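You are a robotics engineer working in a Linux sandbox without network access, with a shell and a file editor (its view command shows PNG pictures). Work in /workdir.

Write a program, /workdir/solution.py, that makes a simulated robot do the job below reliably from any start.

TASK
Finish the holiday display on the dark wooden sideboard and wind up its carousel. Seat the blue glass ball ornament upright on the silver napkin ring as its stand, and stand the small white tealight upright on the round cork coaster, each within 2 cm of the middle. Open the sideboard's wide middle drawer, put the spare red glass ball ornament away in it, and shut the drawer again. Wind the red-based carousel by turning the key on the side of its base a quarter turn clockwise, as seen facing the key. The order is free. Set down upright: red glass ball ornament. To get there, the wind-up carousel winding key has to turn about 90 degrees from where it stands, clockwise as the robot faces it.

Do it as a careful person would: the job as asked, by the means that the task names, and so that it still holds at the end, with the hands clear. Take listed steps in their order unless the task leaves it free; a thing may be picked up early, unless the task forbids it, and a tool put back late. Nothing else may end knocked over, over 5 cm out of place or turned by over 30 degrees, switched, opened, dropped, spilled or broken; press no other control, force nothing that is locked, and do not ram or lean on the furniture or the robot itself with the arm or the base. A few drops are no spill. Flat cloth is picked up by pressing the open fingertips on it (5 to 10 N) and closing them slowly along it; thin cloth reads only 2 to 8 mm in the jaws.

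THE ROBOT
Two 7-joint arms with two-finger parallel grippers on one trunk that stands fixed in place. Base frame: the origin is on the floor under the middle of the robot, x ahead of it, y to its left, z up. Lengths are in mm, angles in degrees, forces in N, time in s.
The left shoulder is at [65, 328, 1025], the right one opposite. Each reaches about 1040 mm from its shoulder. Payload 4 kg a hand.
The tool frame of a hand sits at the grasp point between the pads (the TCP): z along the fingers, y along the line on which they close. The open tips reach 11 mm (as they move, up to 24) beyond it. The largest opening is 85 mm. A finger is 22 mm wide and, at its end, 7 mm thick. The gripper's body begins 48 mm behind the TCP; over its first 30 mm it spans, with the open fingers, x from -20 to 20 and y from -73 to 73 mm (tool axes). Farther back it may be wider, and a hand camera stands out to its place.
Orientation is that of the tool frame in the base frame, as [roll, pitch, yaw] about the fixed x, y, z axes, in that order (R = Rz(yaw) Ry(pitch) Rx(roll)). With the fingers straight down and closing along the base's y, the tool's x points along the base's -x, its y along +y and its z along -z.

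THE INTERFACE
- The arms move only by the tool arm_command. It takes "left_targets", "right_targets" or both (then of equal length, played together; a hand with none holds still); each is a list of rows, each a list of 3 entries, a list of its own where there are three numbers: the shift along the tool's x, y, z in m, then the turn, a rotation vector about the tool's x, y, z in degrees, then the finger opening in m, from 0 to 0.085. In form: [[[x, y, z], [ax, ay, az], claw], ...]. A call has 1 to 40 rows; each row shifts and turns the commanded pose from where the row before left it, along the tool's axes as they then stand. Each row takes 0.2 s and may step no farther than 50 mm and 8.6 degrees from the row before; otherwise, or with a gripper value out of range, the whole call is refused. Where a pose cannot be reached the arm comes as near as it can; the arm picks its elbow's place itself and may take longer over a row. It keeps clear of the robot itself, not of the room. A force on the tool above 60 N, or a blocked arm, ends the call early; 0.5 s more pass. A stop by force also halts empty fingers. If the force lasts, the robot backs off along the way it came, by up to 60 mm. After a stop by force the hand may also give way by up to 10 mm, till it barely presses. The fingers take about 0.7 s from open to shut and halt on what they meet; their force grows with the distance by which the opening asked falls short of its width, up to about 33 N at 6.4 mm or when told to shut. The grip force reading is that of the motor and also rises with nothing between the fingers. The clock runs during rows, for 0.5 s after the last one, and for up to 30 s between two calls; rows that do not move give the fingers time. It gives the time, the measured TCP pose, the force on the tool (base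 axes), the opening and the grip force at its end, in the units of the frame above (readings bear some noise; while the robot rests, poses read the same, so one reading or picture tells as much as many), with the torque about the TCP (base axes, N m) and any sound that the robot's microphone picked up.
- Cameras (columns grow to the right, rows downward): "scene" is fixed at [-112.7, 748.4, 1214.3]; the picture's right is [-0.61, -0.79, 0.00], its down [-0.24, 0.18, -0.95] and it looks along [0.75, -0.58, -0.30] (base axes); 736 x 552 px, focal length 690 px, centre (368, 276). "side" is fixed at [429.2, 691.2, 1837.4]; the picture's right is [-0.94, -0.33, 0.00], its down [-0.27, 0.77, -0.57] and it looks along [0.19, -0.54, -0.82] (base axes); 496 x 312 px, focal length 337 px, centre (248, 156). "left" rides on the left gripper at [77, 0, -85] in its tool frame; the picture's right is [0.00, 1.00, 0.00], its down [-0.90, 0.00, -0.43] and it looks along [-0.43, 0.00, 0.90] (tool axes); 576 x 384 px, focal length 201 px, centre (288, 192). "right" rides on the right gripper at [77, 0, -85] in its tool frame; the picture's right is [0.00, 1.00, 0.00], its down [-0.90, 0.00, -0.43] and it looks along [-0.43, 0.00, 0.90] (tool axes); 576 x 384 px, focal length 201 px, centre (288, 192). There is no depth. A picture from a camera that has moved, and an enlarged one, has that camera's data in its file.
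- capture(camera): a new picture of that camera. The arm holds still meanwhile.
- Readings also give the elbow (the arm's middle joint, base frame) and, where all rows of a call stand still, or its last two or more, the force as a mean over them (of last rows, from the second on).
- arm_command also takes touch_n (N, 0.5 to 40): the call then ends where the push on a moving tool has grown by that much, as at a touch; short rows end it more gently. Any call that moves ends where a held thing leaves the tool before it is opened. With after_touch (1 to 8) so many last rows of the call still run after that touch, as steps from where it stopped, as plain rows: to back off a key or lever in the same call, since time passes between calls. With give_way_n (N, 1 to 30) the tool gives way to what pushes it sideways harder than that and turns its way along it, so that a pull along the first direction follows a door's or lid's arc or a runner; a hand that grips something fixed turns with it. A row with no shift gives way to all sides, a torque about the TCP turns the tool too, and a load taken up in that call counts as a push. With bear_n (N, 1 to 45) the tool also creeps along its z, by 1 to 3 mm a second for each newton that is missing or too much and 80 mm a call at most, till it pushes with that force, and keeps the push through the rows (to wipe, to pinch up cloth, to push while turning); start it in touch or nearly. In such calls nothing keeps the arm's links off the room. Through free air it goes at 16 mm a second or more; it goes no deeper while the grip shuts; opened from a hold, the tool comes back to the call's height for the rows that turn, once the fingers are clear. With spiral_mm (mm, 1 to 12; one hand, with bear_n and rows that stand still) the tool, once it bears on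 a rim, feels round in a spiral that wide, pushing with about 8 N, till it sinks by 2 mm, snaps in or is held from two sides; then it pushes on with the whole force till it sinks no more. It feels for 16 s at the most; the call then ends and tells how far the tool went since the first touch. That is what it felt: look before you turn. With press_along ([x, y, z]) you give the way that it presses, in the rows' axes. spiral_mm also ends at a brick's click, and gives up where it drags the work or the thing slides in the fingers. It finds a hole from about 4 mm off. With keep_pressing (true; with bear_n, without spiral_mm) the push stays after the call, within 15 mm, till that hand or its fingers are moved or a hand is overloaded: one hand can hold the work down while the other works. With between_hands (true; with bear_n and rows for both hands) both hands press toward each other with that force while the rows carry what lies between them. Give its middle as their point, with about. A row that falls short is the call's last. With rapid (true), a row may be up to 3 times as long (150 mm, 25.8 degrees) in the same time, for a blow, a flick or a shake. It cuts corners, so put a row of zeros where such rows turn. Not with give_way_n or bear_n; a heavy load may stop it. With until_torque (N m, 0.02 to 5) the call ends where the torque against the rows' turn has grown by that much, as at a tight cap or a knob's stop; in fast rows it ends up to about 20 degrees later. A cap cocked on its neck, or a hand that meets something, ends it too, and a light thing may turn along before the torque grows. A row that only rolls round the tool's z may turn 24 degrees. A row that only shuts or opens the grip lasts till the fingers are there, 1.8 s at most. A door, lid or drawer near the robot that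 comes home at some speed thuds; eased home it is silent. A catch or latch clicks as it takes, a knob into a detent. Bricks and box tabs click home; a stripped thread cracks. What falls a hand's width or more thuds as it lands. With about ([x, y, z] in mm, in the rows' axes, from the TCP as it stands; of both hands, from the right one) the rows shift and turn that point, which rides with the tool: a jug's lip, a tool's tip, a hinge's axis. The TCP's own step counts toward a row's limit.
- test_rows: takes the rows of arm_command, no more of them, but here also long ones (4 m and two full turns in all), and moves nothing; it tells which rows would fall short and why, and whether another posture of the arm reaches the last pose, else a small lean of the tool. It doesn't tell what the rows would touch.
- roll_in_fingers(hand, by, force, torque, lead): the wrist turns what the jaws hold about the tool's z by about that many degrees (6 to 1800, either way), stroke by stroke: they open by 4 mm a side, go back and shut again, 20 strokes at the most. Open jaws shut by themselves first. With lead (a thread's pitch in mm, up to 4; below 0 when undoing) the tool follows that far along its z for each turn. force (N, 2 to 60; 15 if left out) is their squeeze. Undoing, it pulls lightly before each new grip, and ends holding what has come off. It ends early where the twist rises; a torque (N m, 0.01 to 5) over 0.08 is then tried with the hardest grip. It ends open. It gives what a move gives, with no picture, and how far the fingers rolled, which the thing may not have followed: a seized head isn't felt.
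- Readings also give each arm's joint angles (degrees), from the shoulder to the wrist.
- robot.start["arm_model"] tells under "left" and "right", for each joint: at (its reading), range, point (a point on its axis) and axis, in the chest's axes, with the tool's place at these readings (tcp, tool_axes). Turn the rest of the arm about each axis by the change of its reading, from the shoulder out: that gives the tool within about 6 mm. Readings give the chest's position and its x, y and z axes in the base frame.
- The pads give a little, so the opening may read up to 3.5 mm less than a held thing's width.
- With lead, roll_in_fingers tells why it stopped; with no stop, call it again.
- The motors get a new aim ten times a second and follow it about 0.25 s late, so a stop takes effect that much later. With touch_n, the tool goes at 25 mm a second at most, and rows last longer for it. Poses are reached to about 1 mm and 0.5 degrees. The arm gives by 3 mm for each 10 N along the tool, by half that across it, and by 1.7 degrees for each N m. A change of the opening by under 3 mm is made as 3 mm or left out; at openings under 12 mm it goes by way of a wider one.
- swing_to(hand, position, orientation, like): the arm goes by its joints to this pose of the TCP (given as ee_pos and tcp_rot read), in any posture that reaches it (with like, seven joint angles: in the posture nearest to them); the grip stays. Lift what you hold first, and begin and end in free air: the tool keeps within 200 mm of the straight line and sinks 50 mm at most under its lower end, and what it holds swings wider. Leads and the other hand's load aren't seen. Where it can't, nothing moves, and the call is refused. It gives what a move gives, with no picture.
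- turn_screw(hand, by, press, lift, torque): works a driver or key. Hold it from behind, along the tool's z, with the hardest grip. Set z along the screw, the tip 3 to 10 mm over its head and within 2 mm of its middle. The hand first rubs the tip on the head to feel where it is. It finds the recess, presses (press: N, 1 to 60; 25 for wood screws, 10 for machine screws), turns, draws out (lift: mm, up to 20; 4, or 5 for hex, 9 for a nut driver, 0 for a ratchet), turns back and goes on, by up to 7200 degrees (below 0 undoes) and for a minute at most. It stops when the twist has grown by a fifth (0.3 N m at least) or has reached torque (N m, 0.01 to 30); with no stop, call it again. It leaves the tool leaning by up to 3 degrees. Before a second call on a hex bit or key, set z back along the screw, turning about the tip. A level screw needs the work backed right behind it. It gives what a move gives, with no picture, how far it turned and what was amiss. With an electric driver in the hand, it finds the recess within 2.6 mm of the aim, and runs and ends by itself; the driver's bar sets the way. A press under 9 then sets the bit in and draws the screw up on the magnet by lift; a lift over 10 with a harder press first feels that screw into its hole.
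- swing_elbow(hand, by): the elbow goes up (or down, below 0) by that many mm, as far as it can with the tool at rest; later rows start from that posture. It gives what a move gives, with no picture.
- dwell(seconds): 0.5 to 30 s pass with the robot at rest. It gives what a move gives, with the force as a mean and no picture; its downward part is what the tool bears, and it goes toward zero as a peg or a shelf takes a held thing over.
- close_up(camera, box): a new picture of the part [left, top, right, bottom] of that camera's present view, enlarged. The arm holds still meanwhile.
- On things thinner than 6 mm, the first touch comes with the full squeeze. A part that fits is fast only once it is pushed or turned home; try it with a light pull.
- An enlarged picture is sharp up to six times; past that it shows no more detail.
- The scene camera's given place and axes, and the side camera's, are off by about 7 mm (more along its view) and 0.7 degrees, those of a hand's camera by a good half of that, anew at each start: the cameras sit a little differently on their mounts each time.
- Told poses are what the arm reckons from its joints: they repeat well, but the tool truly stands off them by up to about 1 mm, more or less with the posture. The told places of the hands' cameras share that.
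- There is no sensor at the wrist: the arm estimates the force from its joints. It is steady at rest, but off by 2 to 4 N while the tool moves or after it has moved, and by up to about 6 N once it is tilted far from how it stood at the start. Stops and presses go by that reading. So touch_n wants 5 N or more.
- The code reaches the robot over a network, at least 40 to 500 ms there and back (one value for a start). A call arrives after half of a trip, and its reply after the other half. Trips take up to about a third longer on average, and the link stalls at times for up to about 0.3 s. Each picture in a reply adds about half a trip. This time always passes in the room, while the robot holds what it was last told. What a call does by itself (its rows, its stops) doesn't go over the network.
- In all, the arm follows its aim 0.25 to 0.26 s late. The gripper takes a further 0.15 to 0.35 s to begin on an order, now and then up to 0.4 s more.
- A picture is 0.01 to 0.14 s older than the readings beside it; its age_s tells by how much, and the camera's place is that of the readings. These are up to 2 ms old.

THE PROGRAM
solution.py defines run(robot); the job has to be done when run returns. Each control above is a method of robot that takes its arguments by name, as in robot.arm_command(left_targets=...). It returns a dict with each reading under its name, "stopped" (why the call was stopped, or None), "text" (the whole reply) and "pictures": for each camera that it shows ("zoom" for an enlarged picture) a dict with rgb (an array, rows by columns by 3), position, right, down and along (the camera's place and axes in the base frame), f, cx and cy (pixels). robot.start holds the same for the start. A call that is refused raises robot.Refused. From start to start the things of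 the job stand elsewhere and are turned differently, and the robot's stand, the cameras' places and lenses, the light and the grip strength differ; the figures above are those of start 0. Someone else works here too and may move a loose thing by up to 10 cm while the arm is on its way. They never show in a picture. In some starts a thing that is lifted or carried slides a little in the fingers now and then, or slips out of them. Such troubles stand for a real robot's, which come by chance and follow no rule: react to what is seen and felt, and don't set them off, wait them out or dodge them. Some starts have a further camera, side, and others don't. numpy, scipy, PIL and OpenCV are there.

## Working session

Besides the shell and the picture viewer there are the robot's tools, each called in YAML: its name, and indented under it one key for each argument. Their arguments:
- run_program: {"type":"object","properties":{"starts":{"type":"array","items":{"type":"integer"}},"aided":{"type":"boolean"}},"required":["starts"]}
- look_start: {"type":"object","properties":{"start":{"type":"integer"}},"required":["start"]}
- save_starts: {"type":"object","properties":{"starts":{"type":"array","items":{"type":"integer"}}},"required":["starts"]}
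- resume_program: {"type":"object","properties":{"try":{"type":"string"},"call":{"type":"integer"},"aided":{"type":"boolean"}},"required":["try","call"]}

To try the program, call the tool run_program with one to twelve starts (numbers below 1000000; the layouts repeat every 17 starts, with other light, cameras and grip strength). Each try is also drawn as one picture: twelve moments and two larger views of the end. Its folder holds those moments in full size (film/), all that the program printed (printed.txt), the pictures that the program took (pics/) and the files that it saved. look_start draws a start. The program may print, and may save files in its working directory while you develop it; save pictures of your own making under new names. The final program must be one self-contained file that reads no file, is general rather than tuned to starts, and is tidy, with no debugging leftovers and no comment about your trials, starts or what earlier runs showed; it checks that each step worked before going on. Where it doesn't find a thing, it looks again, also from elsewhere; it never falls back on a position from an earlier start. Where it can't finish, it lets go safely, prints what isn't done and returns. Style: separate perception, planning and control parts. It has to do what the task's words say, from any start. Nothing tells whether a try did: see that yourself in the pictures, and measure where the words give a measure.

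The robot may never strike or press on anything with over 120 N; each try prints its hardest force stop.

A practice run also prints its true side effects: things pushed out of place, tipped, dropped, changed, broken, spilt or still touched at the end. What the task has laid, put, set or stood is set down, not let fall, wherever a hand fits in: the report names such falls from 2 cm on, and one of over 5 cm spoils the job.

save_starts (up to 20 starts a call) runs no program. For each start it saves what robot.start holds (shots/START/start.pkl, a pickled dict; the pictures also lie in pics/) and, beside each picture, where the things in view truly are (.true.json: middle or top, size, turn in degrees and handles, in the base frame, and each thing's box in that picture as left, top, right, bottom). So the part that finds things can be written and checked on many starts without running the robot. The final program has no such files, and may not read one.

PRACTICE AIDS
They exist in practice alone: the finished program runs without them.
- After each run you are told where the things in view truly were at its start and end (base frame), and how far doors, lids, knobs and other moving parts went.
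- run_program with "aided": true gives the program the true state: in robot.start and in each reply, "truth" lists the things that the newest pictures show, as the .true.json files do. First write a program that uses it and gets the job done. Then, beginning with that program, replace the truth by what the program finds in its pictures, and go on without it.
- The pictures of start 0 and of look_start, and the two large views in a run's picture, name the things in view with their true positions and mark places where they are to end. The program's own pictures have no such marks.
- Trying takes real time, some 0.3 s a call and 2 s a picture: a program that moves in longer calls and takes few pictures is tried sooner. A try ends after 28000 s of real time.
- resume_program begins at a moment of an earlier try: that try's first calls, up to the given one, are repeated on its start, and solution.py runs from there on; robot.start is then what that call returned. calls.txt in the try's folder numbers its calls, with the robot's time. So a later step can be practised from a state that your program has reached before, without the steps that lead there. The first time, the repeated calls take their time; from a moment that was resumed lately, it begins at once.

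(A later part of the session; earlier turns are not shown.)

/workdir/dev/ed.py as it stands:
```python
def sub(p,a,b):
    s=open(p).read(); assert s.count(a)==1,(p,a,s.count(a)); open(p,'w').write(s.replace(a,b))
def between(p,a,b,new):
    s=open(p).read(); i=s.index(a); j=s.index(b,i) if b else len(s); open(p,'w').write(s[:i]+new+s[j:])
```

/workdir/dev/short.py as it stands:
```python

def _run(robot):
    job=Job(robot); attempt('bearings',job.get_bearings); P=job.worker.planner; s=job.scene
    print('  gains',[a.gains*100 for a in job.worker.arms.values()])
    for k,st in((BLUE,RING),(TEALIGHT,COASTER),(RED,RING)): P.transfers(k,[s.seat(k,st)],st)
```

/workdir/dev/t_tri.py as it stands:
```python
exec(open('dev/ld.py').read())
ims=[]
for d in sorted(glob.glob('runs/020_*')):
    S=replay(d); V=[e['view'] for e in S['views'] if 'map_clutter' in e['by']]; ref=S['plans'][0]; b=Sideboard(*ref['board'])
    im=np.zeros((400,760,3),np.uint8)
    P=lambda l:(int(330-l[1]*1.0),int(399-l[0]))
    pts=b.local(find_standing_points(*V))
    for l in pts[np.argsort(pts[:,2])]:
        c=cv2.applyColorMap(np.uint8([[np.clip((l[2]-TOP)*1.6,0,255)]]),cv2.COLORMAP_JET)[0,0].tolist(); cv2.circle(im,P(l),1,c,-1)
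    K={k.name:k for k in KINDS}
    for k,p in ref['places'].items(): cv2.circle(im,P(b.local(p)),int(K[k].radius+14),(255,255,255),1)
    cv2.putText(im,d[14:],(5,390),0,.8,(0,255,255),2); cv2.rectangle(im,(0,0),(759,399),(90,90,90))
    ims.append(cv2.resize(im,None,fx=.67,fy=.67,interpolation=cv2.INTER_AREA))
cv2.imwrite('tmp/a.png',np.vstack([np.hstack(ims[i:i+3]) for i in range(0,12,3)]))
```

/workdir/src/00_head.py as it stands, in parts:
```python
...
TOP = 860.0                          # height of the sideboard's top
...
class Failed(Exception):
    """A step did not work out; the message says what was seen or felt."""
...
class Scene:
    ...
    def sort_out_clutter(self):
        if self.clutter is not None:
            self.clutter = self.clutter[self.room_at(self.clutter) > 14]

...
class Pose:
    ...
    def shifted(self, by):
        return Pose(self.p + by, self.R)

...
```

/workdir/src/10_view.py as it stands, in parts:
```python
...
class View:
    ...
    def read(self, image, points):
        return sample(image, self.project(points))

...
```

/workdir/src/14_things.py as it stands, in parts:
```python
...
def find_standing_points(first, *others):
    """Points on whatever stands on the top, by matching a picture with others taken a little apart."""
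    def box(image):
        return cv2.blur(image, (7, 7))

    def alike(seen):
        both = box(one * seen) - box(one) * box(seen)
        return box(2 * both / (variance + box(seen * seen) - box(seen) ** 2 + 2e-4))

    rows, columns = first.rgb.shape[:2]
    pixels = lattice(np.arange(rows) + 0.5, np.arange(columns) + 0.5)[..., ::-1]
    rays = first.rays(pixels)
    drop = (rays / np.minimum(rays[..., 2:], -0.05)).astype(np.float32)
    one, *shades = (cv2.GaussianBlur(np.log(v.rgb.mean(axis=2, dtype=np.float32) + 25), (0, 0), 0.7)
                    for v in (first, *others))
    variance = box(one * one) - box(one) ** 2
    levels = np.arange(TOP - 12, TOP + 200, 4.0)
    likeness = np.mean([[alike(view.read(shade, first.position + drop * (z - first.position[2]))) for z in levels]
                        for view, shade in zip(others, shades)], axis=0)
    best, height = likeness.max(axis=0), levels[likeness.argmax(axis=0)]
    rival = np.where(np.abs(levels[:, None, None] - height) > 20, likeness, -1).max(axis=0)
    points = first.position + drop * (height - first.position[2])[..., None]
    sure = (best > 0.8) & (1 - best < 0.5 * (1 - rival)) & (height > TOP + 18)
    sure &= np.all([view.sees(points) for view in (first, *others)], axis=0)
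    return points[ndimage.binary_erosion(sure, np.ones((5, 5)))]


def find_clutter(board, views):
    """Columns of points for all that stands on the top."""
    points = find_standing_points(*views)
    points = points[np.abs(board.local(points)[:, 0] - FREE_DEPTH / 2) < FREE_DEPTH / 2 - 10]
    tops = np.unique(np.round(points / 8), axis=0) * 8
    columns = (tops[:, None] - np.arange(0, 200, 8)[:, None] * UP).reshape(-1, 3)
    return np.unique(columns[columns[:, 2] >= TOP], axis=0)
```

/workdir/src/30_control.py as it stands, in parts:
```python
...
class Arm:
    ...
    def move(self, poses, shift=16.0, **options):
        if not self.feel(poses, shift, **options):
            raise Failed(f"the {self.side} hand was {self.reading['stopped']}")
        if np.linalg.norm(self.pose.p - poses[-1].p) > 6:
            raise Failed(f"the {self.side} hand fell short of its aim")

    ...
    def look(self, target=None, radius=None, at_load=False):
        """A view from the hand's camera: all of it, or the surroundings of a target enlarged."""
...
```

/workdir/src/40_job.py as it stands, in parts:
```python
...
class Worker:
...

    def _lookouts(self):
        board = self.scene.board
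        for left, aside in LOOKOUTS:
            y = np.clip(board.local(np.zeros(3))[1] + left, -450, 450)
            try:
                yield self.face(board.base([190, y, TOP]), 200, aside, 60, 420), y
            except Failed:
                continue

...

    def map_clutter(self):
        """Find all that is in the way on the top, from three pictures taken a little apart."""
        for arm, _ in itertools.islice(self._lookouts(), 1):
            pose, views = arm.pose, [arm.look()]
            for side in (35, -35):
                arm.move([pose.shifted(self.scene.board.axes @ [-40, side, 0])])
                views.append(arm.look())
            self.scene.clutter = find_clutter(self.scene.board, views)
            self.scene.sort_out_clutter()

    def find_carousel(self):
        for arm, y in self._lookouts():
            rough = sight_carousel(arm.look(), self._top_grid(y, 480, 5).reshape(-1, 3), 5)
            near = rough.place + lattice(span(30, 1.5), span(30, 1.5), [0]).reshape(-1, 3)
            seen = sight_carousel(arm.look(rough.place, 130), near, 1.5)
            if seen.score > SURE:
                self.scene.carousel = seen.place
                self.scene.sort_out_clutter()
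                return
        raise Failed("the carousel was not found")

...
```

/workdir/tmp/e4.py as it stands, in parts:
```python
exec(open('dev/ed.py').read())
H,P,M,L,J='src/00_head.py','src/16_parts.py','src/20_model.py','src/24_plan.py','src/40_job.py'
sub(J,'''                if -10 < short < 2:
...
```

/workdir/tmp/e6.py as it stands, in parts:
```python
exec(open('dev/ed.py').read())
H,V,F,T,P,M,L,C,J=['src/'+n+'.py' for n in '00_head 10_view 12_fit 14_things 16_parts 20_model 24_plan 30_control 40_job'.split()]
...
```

View /workdir/tmp/a.png

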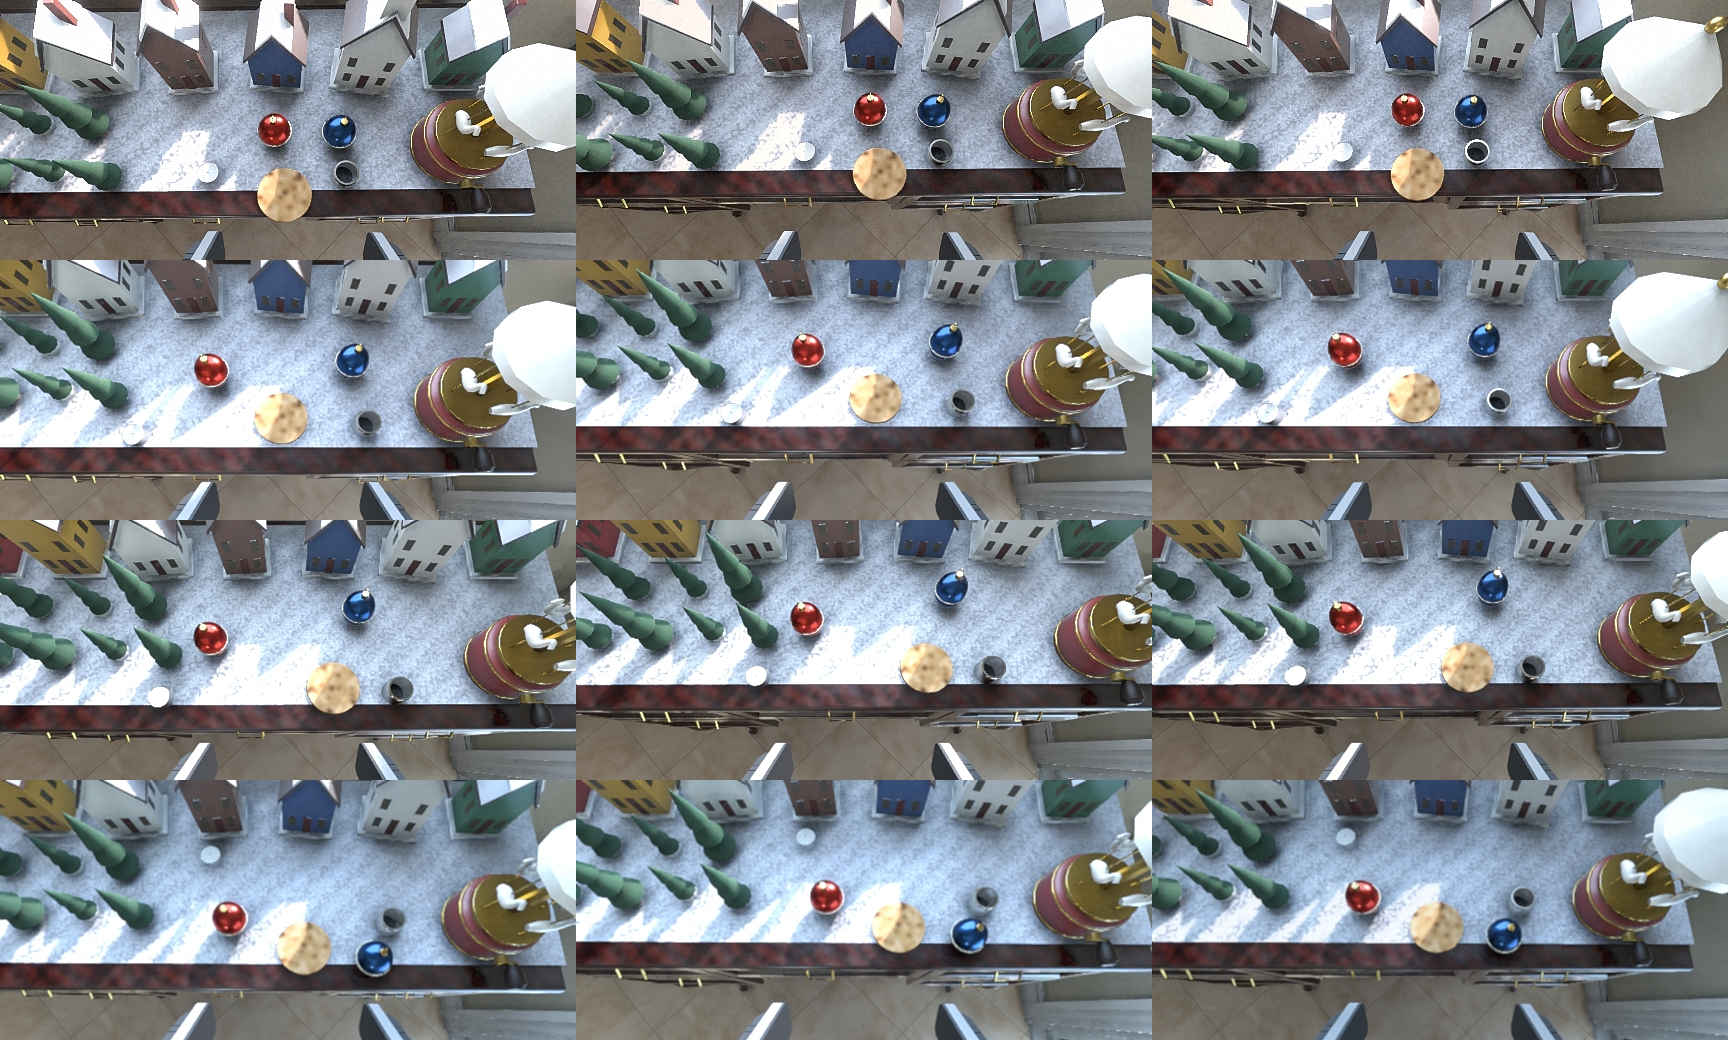

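```bash
cd /workdir && python3 - <<'E'
exec(open('dev/ed.py').read())
sub('src/14_things.py',"+ 2e-4))","+ 5e-5))")
sub('src/14_things.py','''    points = first.position + drop * (height - first.position[2])[..., None]
    sure = (best > 0.8) & (1 - best < 0.5 * (1 - rival)) & (height > TOP + 18)
''','''    flat = likeness[levels <= TOP + 12].max(axis=0)
    points = first.position + drop * (height - first.position[2])[..., None]
    sure = (best > 0.7) & (1 - best < 0.7 * (1 - rival)) & (1 - best < 0.35 * (1 - flat)) & (height > TOP + 18)
''')
between('src/40_job.py','    def map_clutter(self):','    def find_carousel(self):','''    def map_clutter(self):
        """Find all that is in the way on the top, from three pictures taken a little apart."""
        for arm, _ in self._lookouts(height=70, slope=50):
            pose, views = arm.pose, [arm.look()]
            for side in (35, -35):
                arm.move([pose.shifted(self.scene.board.axes @ [-40, side, -10])])
                views.append(arm.look())
            self.scene.clutter = find_clutter(self.scene.board, views)
            self.scene.sort_out_clutter()
            return
        raise Failed("no hand can look over the top")

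''')
sub('src/40_job.py','def _lookouts(self):','def _lookouts(self, height=0, slope=60):')
sub('src/40_job.py','[190, y, TOP]), 200, aside, 60, 420)','[190, y, TOP + height]), 200, aside, slope, 420)')
E
dev/build.sh dev/shim.py dev/short.py
```

```text
1769 lines
```

run_program:
  starts: [77412,52301,3,4,5,8,12,13,14,15,16,2]
  aided: true

```text
start 77412: the program ran to its end; ended at 41 s after 22 calls; force stops 0; side effects: none; picture: runs/021_start77412/film.png
truly, at the start (base frame, mm): lowboy middle drawer middle [902.0, 275.0, 749.0], slid to 0.0 (shut 0.0, open 320.0); blue glass ornament middle [979.0, 231.0, 892.0], turned 79.0 degrees; sterling napkin ring middle [844.0, -8.0, 874.0], turned -26.0 degrees; tealight middle [963.0, 72.0, 868.0], turned -147.0 degrees; coaster middle [796.0, 123.0, 863.0], turned 71.0 degrees; red glass ornament middle [900.0, 248.0, 892.0], turned 179.0 degrees; wind-up carousel winding key middle [768.0, -233.0, 892.0], turned to 0.1 degrees (shut 0.0, open 360.0)
truly, at the end (base frame, mm): lowboy middle drawer middle [902.0, 275.0, 749.0], slid to 0.0 (shut 0.0, open 320.0); blue glass ornament middle [979.0, 231.0, 892.0], turned 79.0 degrees; sterling napkin ring middle [844.0, -8.0, 874.0], turned -26.0 degrees; tealight middle [963.0, 72.0, 868.0], turned -147.0 degrees; coaster middle [796.0, 123.0, 863.0], turned 71.0 degrees; red glass ornament middle [900.0, 248.0, 892.0], turned 179.0 degrees; wind-up carousel winding key middle [768.0, -233.0, 892.0], turned to 0.1 degrees (shut 0.0, open 360.0); village fir tree middle [855.0, 435.0, 905.0], turned 180.0 degrees; village fir tree middle [866.0, 534.0, 895.0], turned 180.0 degrees; village fir tree middle [960.0, 480.0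, 915.0], turned 180.0 degrees
truly, parts that move: lowboy middle drawer slides from 0 (shut) to 320 (open) mm: 0 at the start, 0 to 0 on the way, 0 at the end; wind-up carousel winding key turns from 0 (shut) to 360 (open) degrees: 0.1 at the start, 0.1 to 0.1 on the way, 0.1 at the end

start 52301: the program ran to its end; ended at 47 s after 22 calls; force stops 0; side effects: none; picture: runs/021_start52301/film.png
truly, at the start (base frame, mm): lowboy middle drawer middle [867.0, -337.0, 749.0], slid to 0.0 (shut 0.0, open 320.0); blue glass ornament middle [692.0, -515.0, 892.0], turned -174.0 degrees; sterling napkin ring middle [607.0, -474.0, 874.0], turned -69.0 degrees; tealight middle [870.0, -255.0, 868.0], turned -160.0 degrees; coaster middle [651.0, -382.0, 863.0], turned 135.0 degrees; red glass ornament middle [822.0, -313.0, 892.0], turned 153.0 degrees; wind-up carousel winding key middle [414.0, -602.0, 892.0], turned to 0.1 degrees (shut 0.0, open 360.0); wind-up carousel platform middle [495.0, -665.0, 997.0], turned to -0.0 degrees (shut 0.0, open 360.0); wind-up carousel middle [495.0, -665.0, 887.0], turned -135.0 degrees
truly, at the end (base frame, mm): lowboy middle drawer middle [867.0, -337.0, 749.0], slid to 0.0 (shut 0.0, open 320.0); blue glass ornament middle [692.0, -515.0, 892.0], turned -174.0 degrees; sterling napkin ring middle [607.0, -474.0, 874.0], turned -69.0 degrees; tealight middle [870.0, -255.0, 868.0], turned -160.0 degrees; coaster middle [651.0, -382.0, 863.0], turned 135.0 degrees; red glass ornament middle [822.0, -313.0, 892.0], turned 153.0 degrees; wind-up carousel winding key middle [414.0, -602.0, 892.0], turned to 0.1 degrees (shut 0.0, open 360.0); village fir tree middle [904.0, -177.0,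 905.0], turned 135.0 degrees; village fir tree middle [983.0, -115.0, 895.0], turned 135.0 degrees; village fir tree middle [1011.0, -219.0, 915.0], turned 135.0 degrees; village fir tree middle [1054.0, -33.0, 915.0], turned 135.0 degrees; village fir tree middle [1082.0, -149.0, 895.0], turned 135.0 degrees
truly, parts that move: lowboy middle drawer slides from 0 (shut) to 320 (open) mm: 0 at the start, 0 to 0 on the way, 0 at the end; wind-up carousel winding key turns from 0 (shut) to 360 (open) degrees: 0.1 at the start, 0.1 to 0.1 on the way, 0.1 at the end; wind-up carousel platform turns from 0 (shut) to 360 (open) degrees: -0 at the start, -0 to -0 on the way, -0 at the end

start 3: the program ran to its end; ended at 47 s after 22 calls; force stops 0; side effects: none; picture: runs/021_start3/film.png
truly, at the start (base frame, mm): lowboy middle drawer middle [852.0, 375.0, 749.0], slid to 0.0 (shut 0.0, open 320.0); blue glass ornament middle [895.0, 71.0, 892.0], turned -59.0 degrees; sterling napkin ring middle [780.0, 48.0, 874.0], turned 17.0 degrees; tealight middle [760.0, 465.0, 868.0], turned -6.0 degrees; coaster middle [795.0, 202.0, 863.0], turned 168.0 degrees; red glass ornament middle [875.0, 328.0, 892.0], turned 29.0 degrees; wind-up carousel winding key middle [718.0, -133.0, 892.0], turned to 0.1 degrees (shut 0.0, open 360.0)
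truly, at the end (base frame, mm): lowboy middle drawer middle [852.0, 375.0, 749.0], slid to 0.0 (shut 0.0, open 320.0); blue glass ornament middle [895.0, 71.0, 892.0], turned -59.0 degrees; sterling napkin ring middle [780.0, 48.0, 874.0], turned 17.0 degrees; tealight middle [760.0, 465.0, 868.0], turned -6.0 degrees; coaster middle [795.0, 202.0, 863.0], turned 168.0 degrees; red glass ornament middle [875.0, 328.0, 892.0], turned 29.0 degrees; wind-up carousel winding key middle [718.0, -133.0, 892.0], turned to 0.1 degrees (shut 0.0, open 360.0); village fir tree middle [836.0, 514.0, 905.0], turned 180.0 degrees; village fir tree middle [847.0, 614.0, 895.0], turned 180.0 degrees; village fir tree middle [942.0, 560.0, 915.0], turned 180.0 degrees
truly, parts that move: lowboy middle drawer slides from 0 (shut) to 320 (open) mm: 0 at the start, 0 to 0 on the way, 0 at the end; wind-up carousel winding key turns from 0 (shut) to 360 (open) degrees: 0.1 at the start, 0.1 to 0.1 on the way, 0.1 at the end; wind-up carousel platform turns from 0 (shut) to 360 (open) degrees: -0 at the start, -0 to -0 on the way, -0 at the end

start 4: the program ran to its end; ended at 46 s after 24 calls; force stops 0; side effects: none; picture: runs/021_start4/film.png
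truly, at the start (base frame, mm): lowboy middle drawer middle [802.0, 275.0, 749.0], slid to 0.0 (shut 0.0, open 320.0); blue glass ornament middle [779.0, -72.0, 892.0], turned 167.0 degrees; sterling napkin ring middle [690.0, -81.0, 874.0], turned 178.0 degrees; tealight middle [782.0, 176.0, 868.0], turned 158.0 degrees; coaster middle [720.0, 52.0, 863.0], turned 180.0 degrees; red glass ornament middle [869.0, 34.0, 892.0], turned -66.0 degrees; wind-up carousel winding key middle [668.0, -233.0, 892.0], turned to 0.1 degrees (shut 0.0, open 360.0); wind-up carousel platform middle [770.0, -220.0, 997.0], turned to -0.0 degrees (shut 0.0, open 360.0); wind-up carousel middle [770.0, -220.0, 887.0], turned -90.0 degrees
truly, at the end (base frame, mm): lowboy middle drawer middle [802.0, 275.0, 749.0], slid to 0.0 (shut 0.0, open 320.0); blue glass ornament middle [779.0, -72.0, 892.0], turned 167.0 degrees; sterling napkin ring middle [690.0, -81.0, 874.0], turned 178.0 degrees; tealight middle [782.0, 176.0, 868.0], turned 158.0 degrees; coaster middle [720.0, 52.0, 863.0], turned 180.0 degrees; red glass ornament middle [869.0, 34.0, 892.0], turned -66.0 degrees; wind-up carousel winding key middle [668.0, -233.0, 892.0], turned to 0.1 degrees (shut 0.0, open 360.0); village fir tree middle [755.0, 377.0, 905.0], turned 180.0 degrees; village fir tree middle [766.0, 476.0, 895.0], turned 180.0 degrees; village fir tree middle [860.0, 422.0, 915.0], turned 180.0 degrees; village fir tree middle [758.0, 584.0, 915.0], turned 180.0 degrees; village fir tree middle [860.0, 522.0, 895.0], turned 180.0 degrees
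truly, parts that move: lowboy middle drawer slides from 0 (shut) to 320 (open) mm: 0 at the start, 0 to 0 on the way, 0 at the end; wind-up carousel winding key turns from 0 (shut) to 360 (open) degrees: 0.1 at the start, 0.1 to 0.1 on the way, 0.1 at the end; wind-up carousel platform turns from 0 (shut) to 360 (open) degrees: -0 at the start, -0 to -0 on the way, -0 at the end

start 5: the program ran to its end; ended at 46 s after 22 calls; force stops 0; side effects: none; picture: runs/021_start5/film.png
truly, at the start (base frame, mm): lowboy middle drawer middle [852.0, 275.0, 749.0], slid to 0.0 (shut 0.0, open 320.0); blue glass ornament middle [919.0, 55.0, 892.0], turned 33.0 degrees; sterling napkin ring middle [762.0, -9.0, 874.0], turned 103.0 degrees; tealight middle [751.0, 420.0, 868.0], turned -107.0 degrees; coaster middle [771.0, 104.0, 863.0], turned -45.0 degrees; red glass ornament middle [856.0, 329.0, 892.0], turned 88.0 degrees; wind-up carousel winding key middle [718.0, -233.0, 892.0], turned to 0.1 degrees (shut 0.0, open 360.0)
truly, at the end (base frame, mm): lowboy middle drawer middle [852.0, 275.0, 749.0], slid to 0.0 (shut 0.0, open 320.0); blue glass ornament middle [919.0, 55.0, 892.0], turned 33.0 degrees; sterling napkin ring middle [762.0, -9.0, 874.0], turned 103.0 degrees; tealight middle [751.0, 420.0, 868.0], turned -107.0 degrees; coaster middle [771.0, 104.0, 863.0], turned -45.0 degrees; red glass ornament middle [856.0, 329.0, 892.0], turned 88.0 degrees; wind-up carousel winding key middle [718.0, -233.0, 892.0], turned to 0.1 degrees (shut 0.0, open 360.0); village fir tree middle [833.0, 414.0, 905.0], turned 180.0 degrees; village fir tree middle [844.0, 514.0, 895.0], turned 180.0 degrees
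truly, parts that move: lowboy middle drawer slides from 0 (shut) to 320 (open) mm: 0 at the start, 0 to 0 on the way, 0 at the end; wind-up carousel winding key turns from 0 (shut) to 360 (open) degrees: 0.1 at the start, 0.1 to 0.1 on the way, 0.1 at the end

start 8: the program ran to its end; ended at 45 s after 24 calls; force stops 0; side effects: none; picture: runs/021_start8/film.png
truly, at the start (base frame, mm): lowboy middle drawer middle [802.0, 325.0, 749.0], slid to 0.0 (shut 0.0, open 320.0); blue glass ornament middle [695.0, 43.0, 892.0], turned 8.0 degrees; sterling napkin ring middle [767.0, 4.0, 874.0], turned -81.0 degrees; tealight middle [902.0, 341.0, 868.0], turned 41.0 degrees; coaster middle [720.0, 160.0, 863.0], turned -154.0 degrees; red glass ornament middle [764.0, 292.0, 892.0], turned -76.0 degrees; wind-up carousel winding key middle [668.0, -183.0, 892.0], turned to 0.1 degrees (shut 0.0, open 360.0); wind-up carousel platform middle [770.0, -170.0, 997.0], turned to -0.0 degrees (shut 0.0, open 360.0); village fir tree middle [776.0, 464.0, 905.0], turned 180.0 degrees; wind-up carousel middle [770.0, -170.0, 887.0], turned -90.0 degrees
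truly, at the end (base frame, mm): lowboy middle drawer middle [802.0, 325.0, 749.0], slid to 0.0 (shut 0.0, open 320.0); blue glass ornament middle [695.0, 43.0, 892.0], turned 8.0 degrees; sterling napkin ring middle [767.0, 4.0, 874.0], turned -81.0 degrees; tealight middle [902.0, 341.0, 868.0], turned 41.0 degrees; coaster middle [720.0, 160.0, 863.0], turned -154.0 degrees; red glass ornament middle [764.0, 292.0, 892.0], turned -76.0 degrees; wind-up carousel winding key middle [668.0, -183.0, 892.0], turned to 0.1 degrees (shut 0.0, open 360.0); village fir tree middle [776.0, 464.0, 905.0], turned 180.0 degrees; village fir tree middle [787.0, 564.0, 895.0], turned 180.0 degrees
truly, parts that move: lowboy middle drawer slides from 0 (shut) to 320 (open) mm: 0 at the start, 0 to 0 on the way, 0 at the end; wind-up carousel winding key turns from 0 (shut) to 360 (open) degrees: 0.1 at the start, 0.1 to 0.1 on the way, 0.1 at the end; wind-up carousel platform turns from 0 (shut) to 360 (open) degrees: -0 at the start, -0 to -0 on the way, -0 at the end

start 12: the program ran to its end; ended at 38 s after 22 calls; force stops 0; side effects: none; picture: runs/021_start12/film.png
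truly, at the start (base frame, mm): lowboy middle drawer middle [852.0, 275.0, 749.0], slid to 0.0 (shut 0.0, open 320.0); blue glass ornament middle [856.0, -35.0, 892.0], turned -159.0 degrees; sterling napkin ring middle [759.0, -56.0, 874.0], turned 61.0 degrees; tealight middle [837.0, 115.0, 868.0], turned 100.0 degrees; coaster middle [738.0, 90.0, 863.0], turned 180.0 degrees; red glass ornament middle [851.0, 235.0, 892.0], turned -45.0 degrees; wind-up carousel winding key middle [718.0, -233.0, 892.0], turned to 0.1 degrees (shut 0.0, open 360.0)
truly, at the end (base frame, mm): lowboy middle drawer middle [852.0, 275.0, 749.0], slid to 0.0 (shut 0.0, open 320.0); blue glass ornament middle [856.0, -35.0, 892.0], turned -159.0 degrees; sterling napkin ring middle [759.0, -56.0, 874.0], turned 61.0 degrees; tealight middle [837.0, 115.0, 868.0], turned 100.0 degrees; coaster middle [738.0, 90.0, 863.0], turned 180.0 degrees; red glass ornament middle [851.0, 235.0, 892.0], turned -45.0 degrees; wind-up carousel winding key middle [718.0, -233.0, 892.0], turned to 0.1 degrees (shut 0.0, open 360.0); village fir tree middle [773.0, 414.0, 905.0], turned 180.0 degrees; village fir tree middle [783.0, 514.0, 895.0], turned 180.0 degrees; village fir tree middle [878.0, 460.0, 915.0], turned 180.0 degrees
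truly, parts that move: lowboy middle drawer slides from 0 (shut) to 320 (open) mm: 0 at the start, 0 to 0 on the way, 0 at the end; wind-up carousel winding key turns from 0 (shut) to 360 (open) degrees: 0.1 at the start, 0.1 to 0.1 on the way, 0.1 at the end

start 13: the program ran to its end; ended at 44 s after 24 calls; force stops 0; side effects: none; picture: runs/021_start13/film.png
truly, at the start (base frame, mm): lowboy middle drawer middle [802.0, 325.0, 749.0], slid to 0.0 (shut 0.0, open 320.0); blue glass ornament middle [853.0, 246.0, 892.0], turned 115.0 degrees; sterling napkin ring middle [859.0, 40.0, 874.0], turned -171.0 degrees; tealight middle [694.0, 237.0, 868.0], turned 51.0 degrees; coaster middle [730.0, 128.0, 863.0], turned -20.0 degrees; red glass ornament middle [808.0, 345.0, 892.0], turned 20.0 degrees; wind-up carousel winding key middle [668.0, -183.0, 892.0], turned to 0.1 degrees (shut 0.0, open 360.0); wind-up carousel platform middle [770.0, -170.0, 997.0], turned to -0.0 degrees (shut 0.0, open 360.0); wind-up carousel middle [770.0, -170.0, 887.0], turned -90.0 degrees
truly, at the end (base frame, mm): lowboy middle drawer middle [802.0, 325.0, 749.0], slid to 0.0 (shut 0.0, open 320.0); blue glass ornament middle [853.0, 246.0, 892.0], turned 115.0 degrees; sterling napkin ring middle [859.0, 40.0, 874.0], turned -171.0 degrees; tealight middle [694.0, 237.0, 868.0], turned 51.0 degrees; coaster middle [730.0, 128.0, 863.0], turned -20.0 degrees; red glass ornament middle [808.0, 345.0, 892.0], turned 20.0 degrees; wind-up carousel winding key middle [668.0, -183.0, 892.0], turned to 0.1 degrees (shut 0.0, open 360.0); village fir tree middle [755.0, 491.0, 905.0], turned 180.0 degrees; village fir tree middle [766.0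, 590.0, 895.0], turned 180.0 degrees
truly, parts that move: lowboy middle drawer slides from 0 (shut) to 320 (open) mm: 0 at the start, 0 to 0 on the way, 0 at the end; wind-up carousel winding key turns from 0 (shut) to 360 (open) degrees: 0.1 at the start, 0.1 to 0.1 on the way, 0.1 at the end; wind-up carousel platform turns from 0 (shut) to 360 (open) degrees: -0 at the start, -0 to -0 on the way, -0 at the end

start 14: the program ran to its end; ended at 46 s after 24 calls; force stops 0; side effects: none; picture: runs/021_start14/film.png
truly, at the start (base frame, mm): lowboy middle drawer middle [802.0, 325.0, 749.0], slid to 0.0 (shut 0.0, open 320.0); blue glass ornament middle [838.0, 110.0, 892.0], turned 64.0 degrees; sterling napkin ring middle [847.0, 19.0, 874.0], turned 100.0 degrees; tealight middle [682.0, 211.0, 868.0], turned -42.0 degrees; coaster middle [720.0, 87.0, 863.0], turned 67.0 degrees; red glass ornament middle [790.0, 329.0, 892.0], turned -2.0 degrees; wind-up carousel winding key middle [668.0, -183.0, 892.0], turned to 0.1 degrees (shut 0.0, open 360.0); wind-up carousel platform middle [770.0, -170.0, 997.0], turned to -0.0 degrees (shut 0.0, open 360.0)
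truly, at the end (base frame, mm): lowboy middle drawer middle [802.0, 325.0, 749.0], slid to 0.0 (shut 0.0, open 320.0); blue glass ornament middle [838.0, 110.0, 892.0], turned 64.0 degrees; sterling napkin ring middle [847.0, 19.0, 874.0], turned 100.0 degrees; tealight middle [682.0, 211.0, 868.0], turned -42.0 degrees; coaster middle [720.0, 87.0, 863.0], turned 67.0 degrees; red glass ornament middle [790.0, 329.0, 892.0], turned -2.0 degrees; wind-up carousel winding key middle [668.0, -183.0, 892.0], turned to 0.1 degrees (shut 0.0, open 360.0); village fir tree middle [755.0, 435.0, 905.0], turned 180.0 degrees; village fir tree middle [766.0, 534.0, 895.0], turned 180.0 degrees; village fir tree middle [860.0, 481.0, 915.0], turned 180.0 degrees; village fir tree middle [758.0, 643.0, 915.0], turned 180.0 degrees
truly, parts that move: lowboy middle drawer slides from 0 (shut) to 320 (open) mm: 0 at the start, 0 to 0 on the way, 0 at the end; wind-up carousel winding key turns from 0 (shut) to 360 (open) degrees: 0.1 at the start, 0.1 to 0.1 on the way, 0.1 at the end; wind-up carousel platform turns from 0 (shut) to 360 (open) degrees: -0 at the start, -0 to -0 on the way, -0 at the end

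start 15: the program ran to its end; ended at 39 s after 22 calls; force stops 0; side effects: none; picture: runs/021_start15/film.png
truly, at the start (base frame, mm): lowboy middle drawer middle [852.0, 275.0, 749.0], slid to 0.0 (shut 0.0, open 320.0); blue glass ornament middle [914.0, -5.0, 892.0], turned -111.0 degrees; sterling napkin ring middle [770.0, -74.0, 874.0], turned 180.0 degrees; tealight middle [817.0, 209.0, 868.0], turned 168.0 degrees; coaster middle [745.0, 57.0, 863.0], turned 117.0 degrees; red glass ornament middle [897.0, 165.0, 892.0], turned 69.0 degrees; wind-up carousel winding key middle [718.0, -233.0, 892.0], turned to 0.1 degrees (shut 0.0, open 360.0)
truly, at the end (base frame, mm): lowboy middle drawer middle [852.0, 275.0, 749.0], slid to 0.0 (shut 0.0, open 320.0); blue glass ornament middle [914.0, -5.0, 892.0], turned -111.0 degrees; sterling napkin ring middle [770.0, -74.0, 874.0], turned 180.0 degrees; tealight middle [817.0, 209.0, 868.0], turned 168.0 degrees; coaster middle [745.0, 57.0, 863.0], turned 117.0 degrees; red glass ornament middle [897.0, 165.0, 892.0], turned 69.0 degrees; wind-up carousel winding key middle [718.0, -233.0, 892.0], turned to 0.1 degrees (shut 0.0, open 360.0); village fir tree middle [805.0, 390.0, 905.0], turned 180.0 degrees; village fir tree middle [816.0, 489.0, 895.0], turned 180.0 degrees; village fir tree middle [910.0, 436.0, 915.0], turned 180.0 degrees; village fir tree middle [808.0, 597.0, 915.0], turned 180.0 degrees
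truly, parts that move: lowboy middle drawer slides from 0 (shut) to 320 (open) mm: 0 at the start, 0 to 0 on the way, 0 at the end; wind-up carousel winding key turns from 0 (shut) to 360 (open) degrees: 0.1 at the start, 0.1 to 0.1 on the way, 0.1 at the end

start 16: the program ran to its end; ended at 37 s after 22 calls; force stops 0; side effects: none; picture: runs/021_start16/film.png
truly, at the start (base frame, mm): lowboy middle drawer middle [852.0, 275.0, 749.0], slid to 0.0 (shut 0.0, open 320.0); blue glass ornament middle [858.0, 7.0, 892.0], turned 128.0 degrees; sterling napkin ring middle [734.0, -29.0, 874.0], turned -119.0 degrees; tealight middle [763.0, 289.0, 868.0], turned 160.0 degrees; coaster middle [748.0, 145.0, 863.0], turned 80.0 degrees; red glass ornament middle [896.0, 178.0, 892.0], turned 45.0 degrees; wind-up carousel winding key middle [718.0, -233.0, 892.0], turned to 0.1 degrees (shut 0.0, open 360.0); wind-up carousel platform middle [820.0, -220.0, 997.0], turned to -0.0 degrees (shut 0.0, open 360.0)
truly, at the end (base frame, mm): lowboy middle drawer middle [852.0, 275.0, 749.0], slid to 0.0 (shut 0.0, open 320.0); blue glass ornament middle [858.0, 7.0, 892.0], turned 128.0 degrees; sterling napkin ring middle [734.0, -29.0, 874.0], turned -119.0 degrees; tealight middle [763.0, 289.0, 868.0], turned 160.0 degrees; coaster middle [748.0, 145.0, 863.0], turned 80.0 degrees; red glass ornament middle [896.0, 178.0, 892.0], turned 45.0 degrees; wind-up carousel winding key middle [718.0, -233.0, 892.0], turned to 0.1 degrees (shut 0.0, open 360.0); village fir tree middle [787.0, 414.0, 905.0], turned 180.0 degrees; village fir tree middle [798.0, 514.0, 895.0], turned 180.0 degrees; village fir tree middle [893.0,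 460.0, 915.0], turned 180.0 degrees
truly, parts that move: lowboy middle drawer slides from 0 (shut) to 320 (open) mm: 0 at the start, 0 to 0 on the way, 0 at the end; wind-up carousel winding key turns from 0 (shut) to 360 (open) degrees: 0.1 at the start, 0.1 to 0.1 on the way, 0.1 at the end; wind-up carousel platform turns from 0 (shut) to 360 (open) degrees: -0 at the start, -0 to -0 on the way, -0 at the end

start 2: the program ran to its end; ended at 47 s after 22 calls; force stops 0; side effects: none; picture: runs/021_start2/film.png
truly, at the start (base frame, mm): lowboy middle drawer middle [902.0, 275.0, 749.0], slid to 0.0 (shut 0.0, open 320.0); blue glass ornament middle [965.0, -18.0, 892.0], turned -168.0 degrees; sterling napkin ring middle [820.0, -87.0, 874.0], turned 180.0 degrees; tealight middle [878.0, 255.0, 868.0], turned -21.0 degrees; coaster middle [804.0, 52.0, 863.0], turned 139.0 degrees; red glass ornament middle [945.0, 113.0, 892.0], turned -65.0 degrees; wind-up carousel winding key middle [768.0, -233.0, 892.0], turned to 0.1 degrees (shut 0.0, open 360.0)
truly, at the end (base frame, mm): lowboy middle drawer middle [902.0, 275.0, 749.0], slid to 0.0 (shut 0.0, open 320.0); blue glass ornament middle [965.0, -18.0, 892.0], turned -168.0 degrees; sterling napkin ring middle [820.0, -87.0, 874.0], turned 180.0 degrees; tealight middle [878.0, 255.0, 868.0], turned -21.0 degrees; coaster middle [804.0, 52.0, 863.0], turned 139.0 degrees; red glass ornament middle [945.0, 113.0, 892.0], turned -65.0 degrees; wind-up carousel winding key middle [768.0, -233.0, 892.0], turned to 0.1 degrees (shut 0.0, open 360.0); village fir tree middle [855.0, 377.0, 905.0], turned 180.0 degrees; village fir tree middle [866.0, 477.0, 895.0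], turned 180.0 degrees; village fir tree middle [960.0, 423.0, 915.0], turned 180.0 degrees; village fir tree middle [858.0, 585.0, 915.0], turned 180.0 degrees; village fir tree middle [960.0, 523.0, 895.0], turned 180.0 degrees
truly, parts that move: lowboy middle drawer slides from 0 (shut) to 320 (open) mm: 0 at the start, 0 to 0 on the way, 0 at the end; wind-up carousel winding key turns from 0 (shut) to 360 (open) degrees: 0.1 at the start, 0.1 to 0.1 on the way, 0.1 at the end
```

```bash
cd /workdir && for d in runs/021_*; do echo $d $(grep -h "clutter" $d/log.txt) $(grep PLAN $d/log.txt | cut -c17-28); done; sed -i 's/020_/021_/' dev/t_tri.py dev/t_tri2.py; python3 dev/t_tri.py
```

```text
runs/021_start12 clutter 11267 [('l', 1.7), [('l', 0.7), [('l', 1.3),
runs/021_start13 clutter 9462 [('l', 4.3), [('r', 0.9), [('l', 3.4),
runs/021_start14 clutter 8632 [('l', 2.9), [('r', 0.7), [('l', 9.4),
runs/021_start15 clutter 7267 [('l', 2.5), [('l', 0.8), [('l', 1.3),
runs/021_start16 clutter 10420 [('l', 1.2), [('l', 1.1), [('l', 1.2),
runs/021_start2 clutter 11714 [('l', 5.4), [('l', 1.0), [('l', 2.6),
runs/021_start3 clutter 9631 [('l', 1.5), [('l', 1.2), [('l', 1.1),
runs/021_start4 clutter 11032 [('r', 0.9), [('r', 1.4), [('r', 3.9),
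runs/021_start5 clutter 7457 [('l', 2.2), [('l', 1.4), [('l', 3.9),
runs/021_start52301 clutter 10667 [('r', 0.5), [] [('r', 2.4),
runs/021_start77412 clutter 9530 [] [('l', 3.6), [('l', 1.4),
runs/021_start8 clutter 8499 [('r', 0.5), [('l', 4.4), [('l', 4.0),
```

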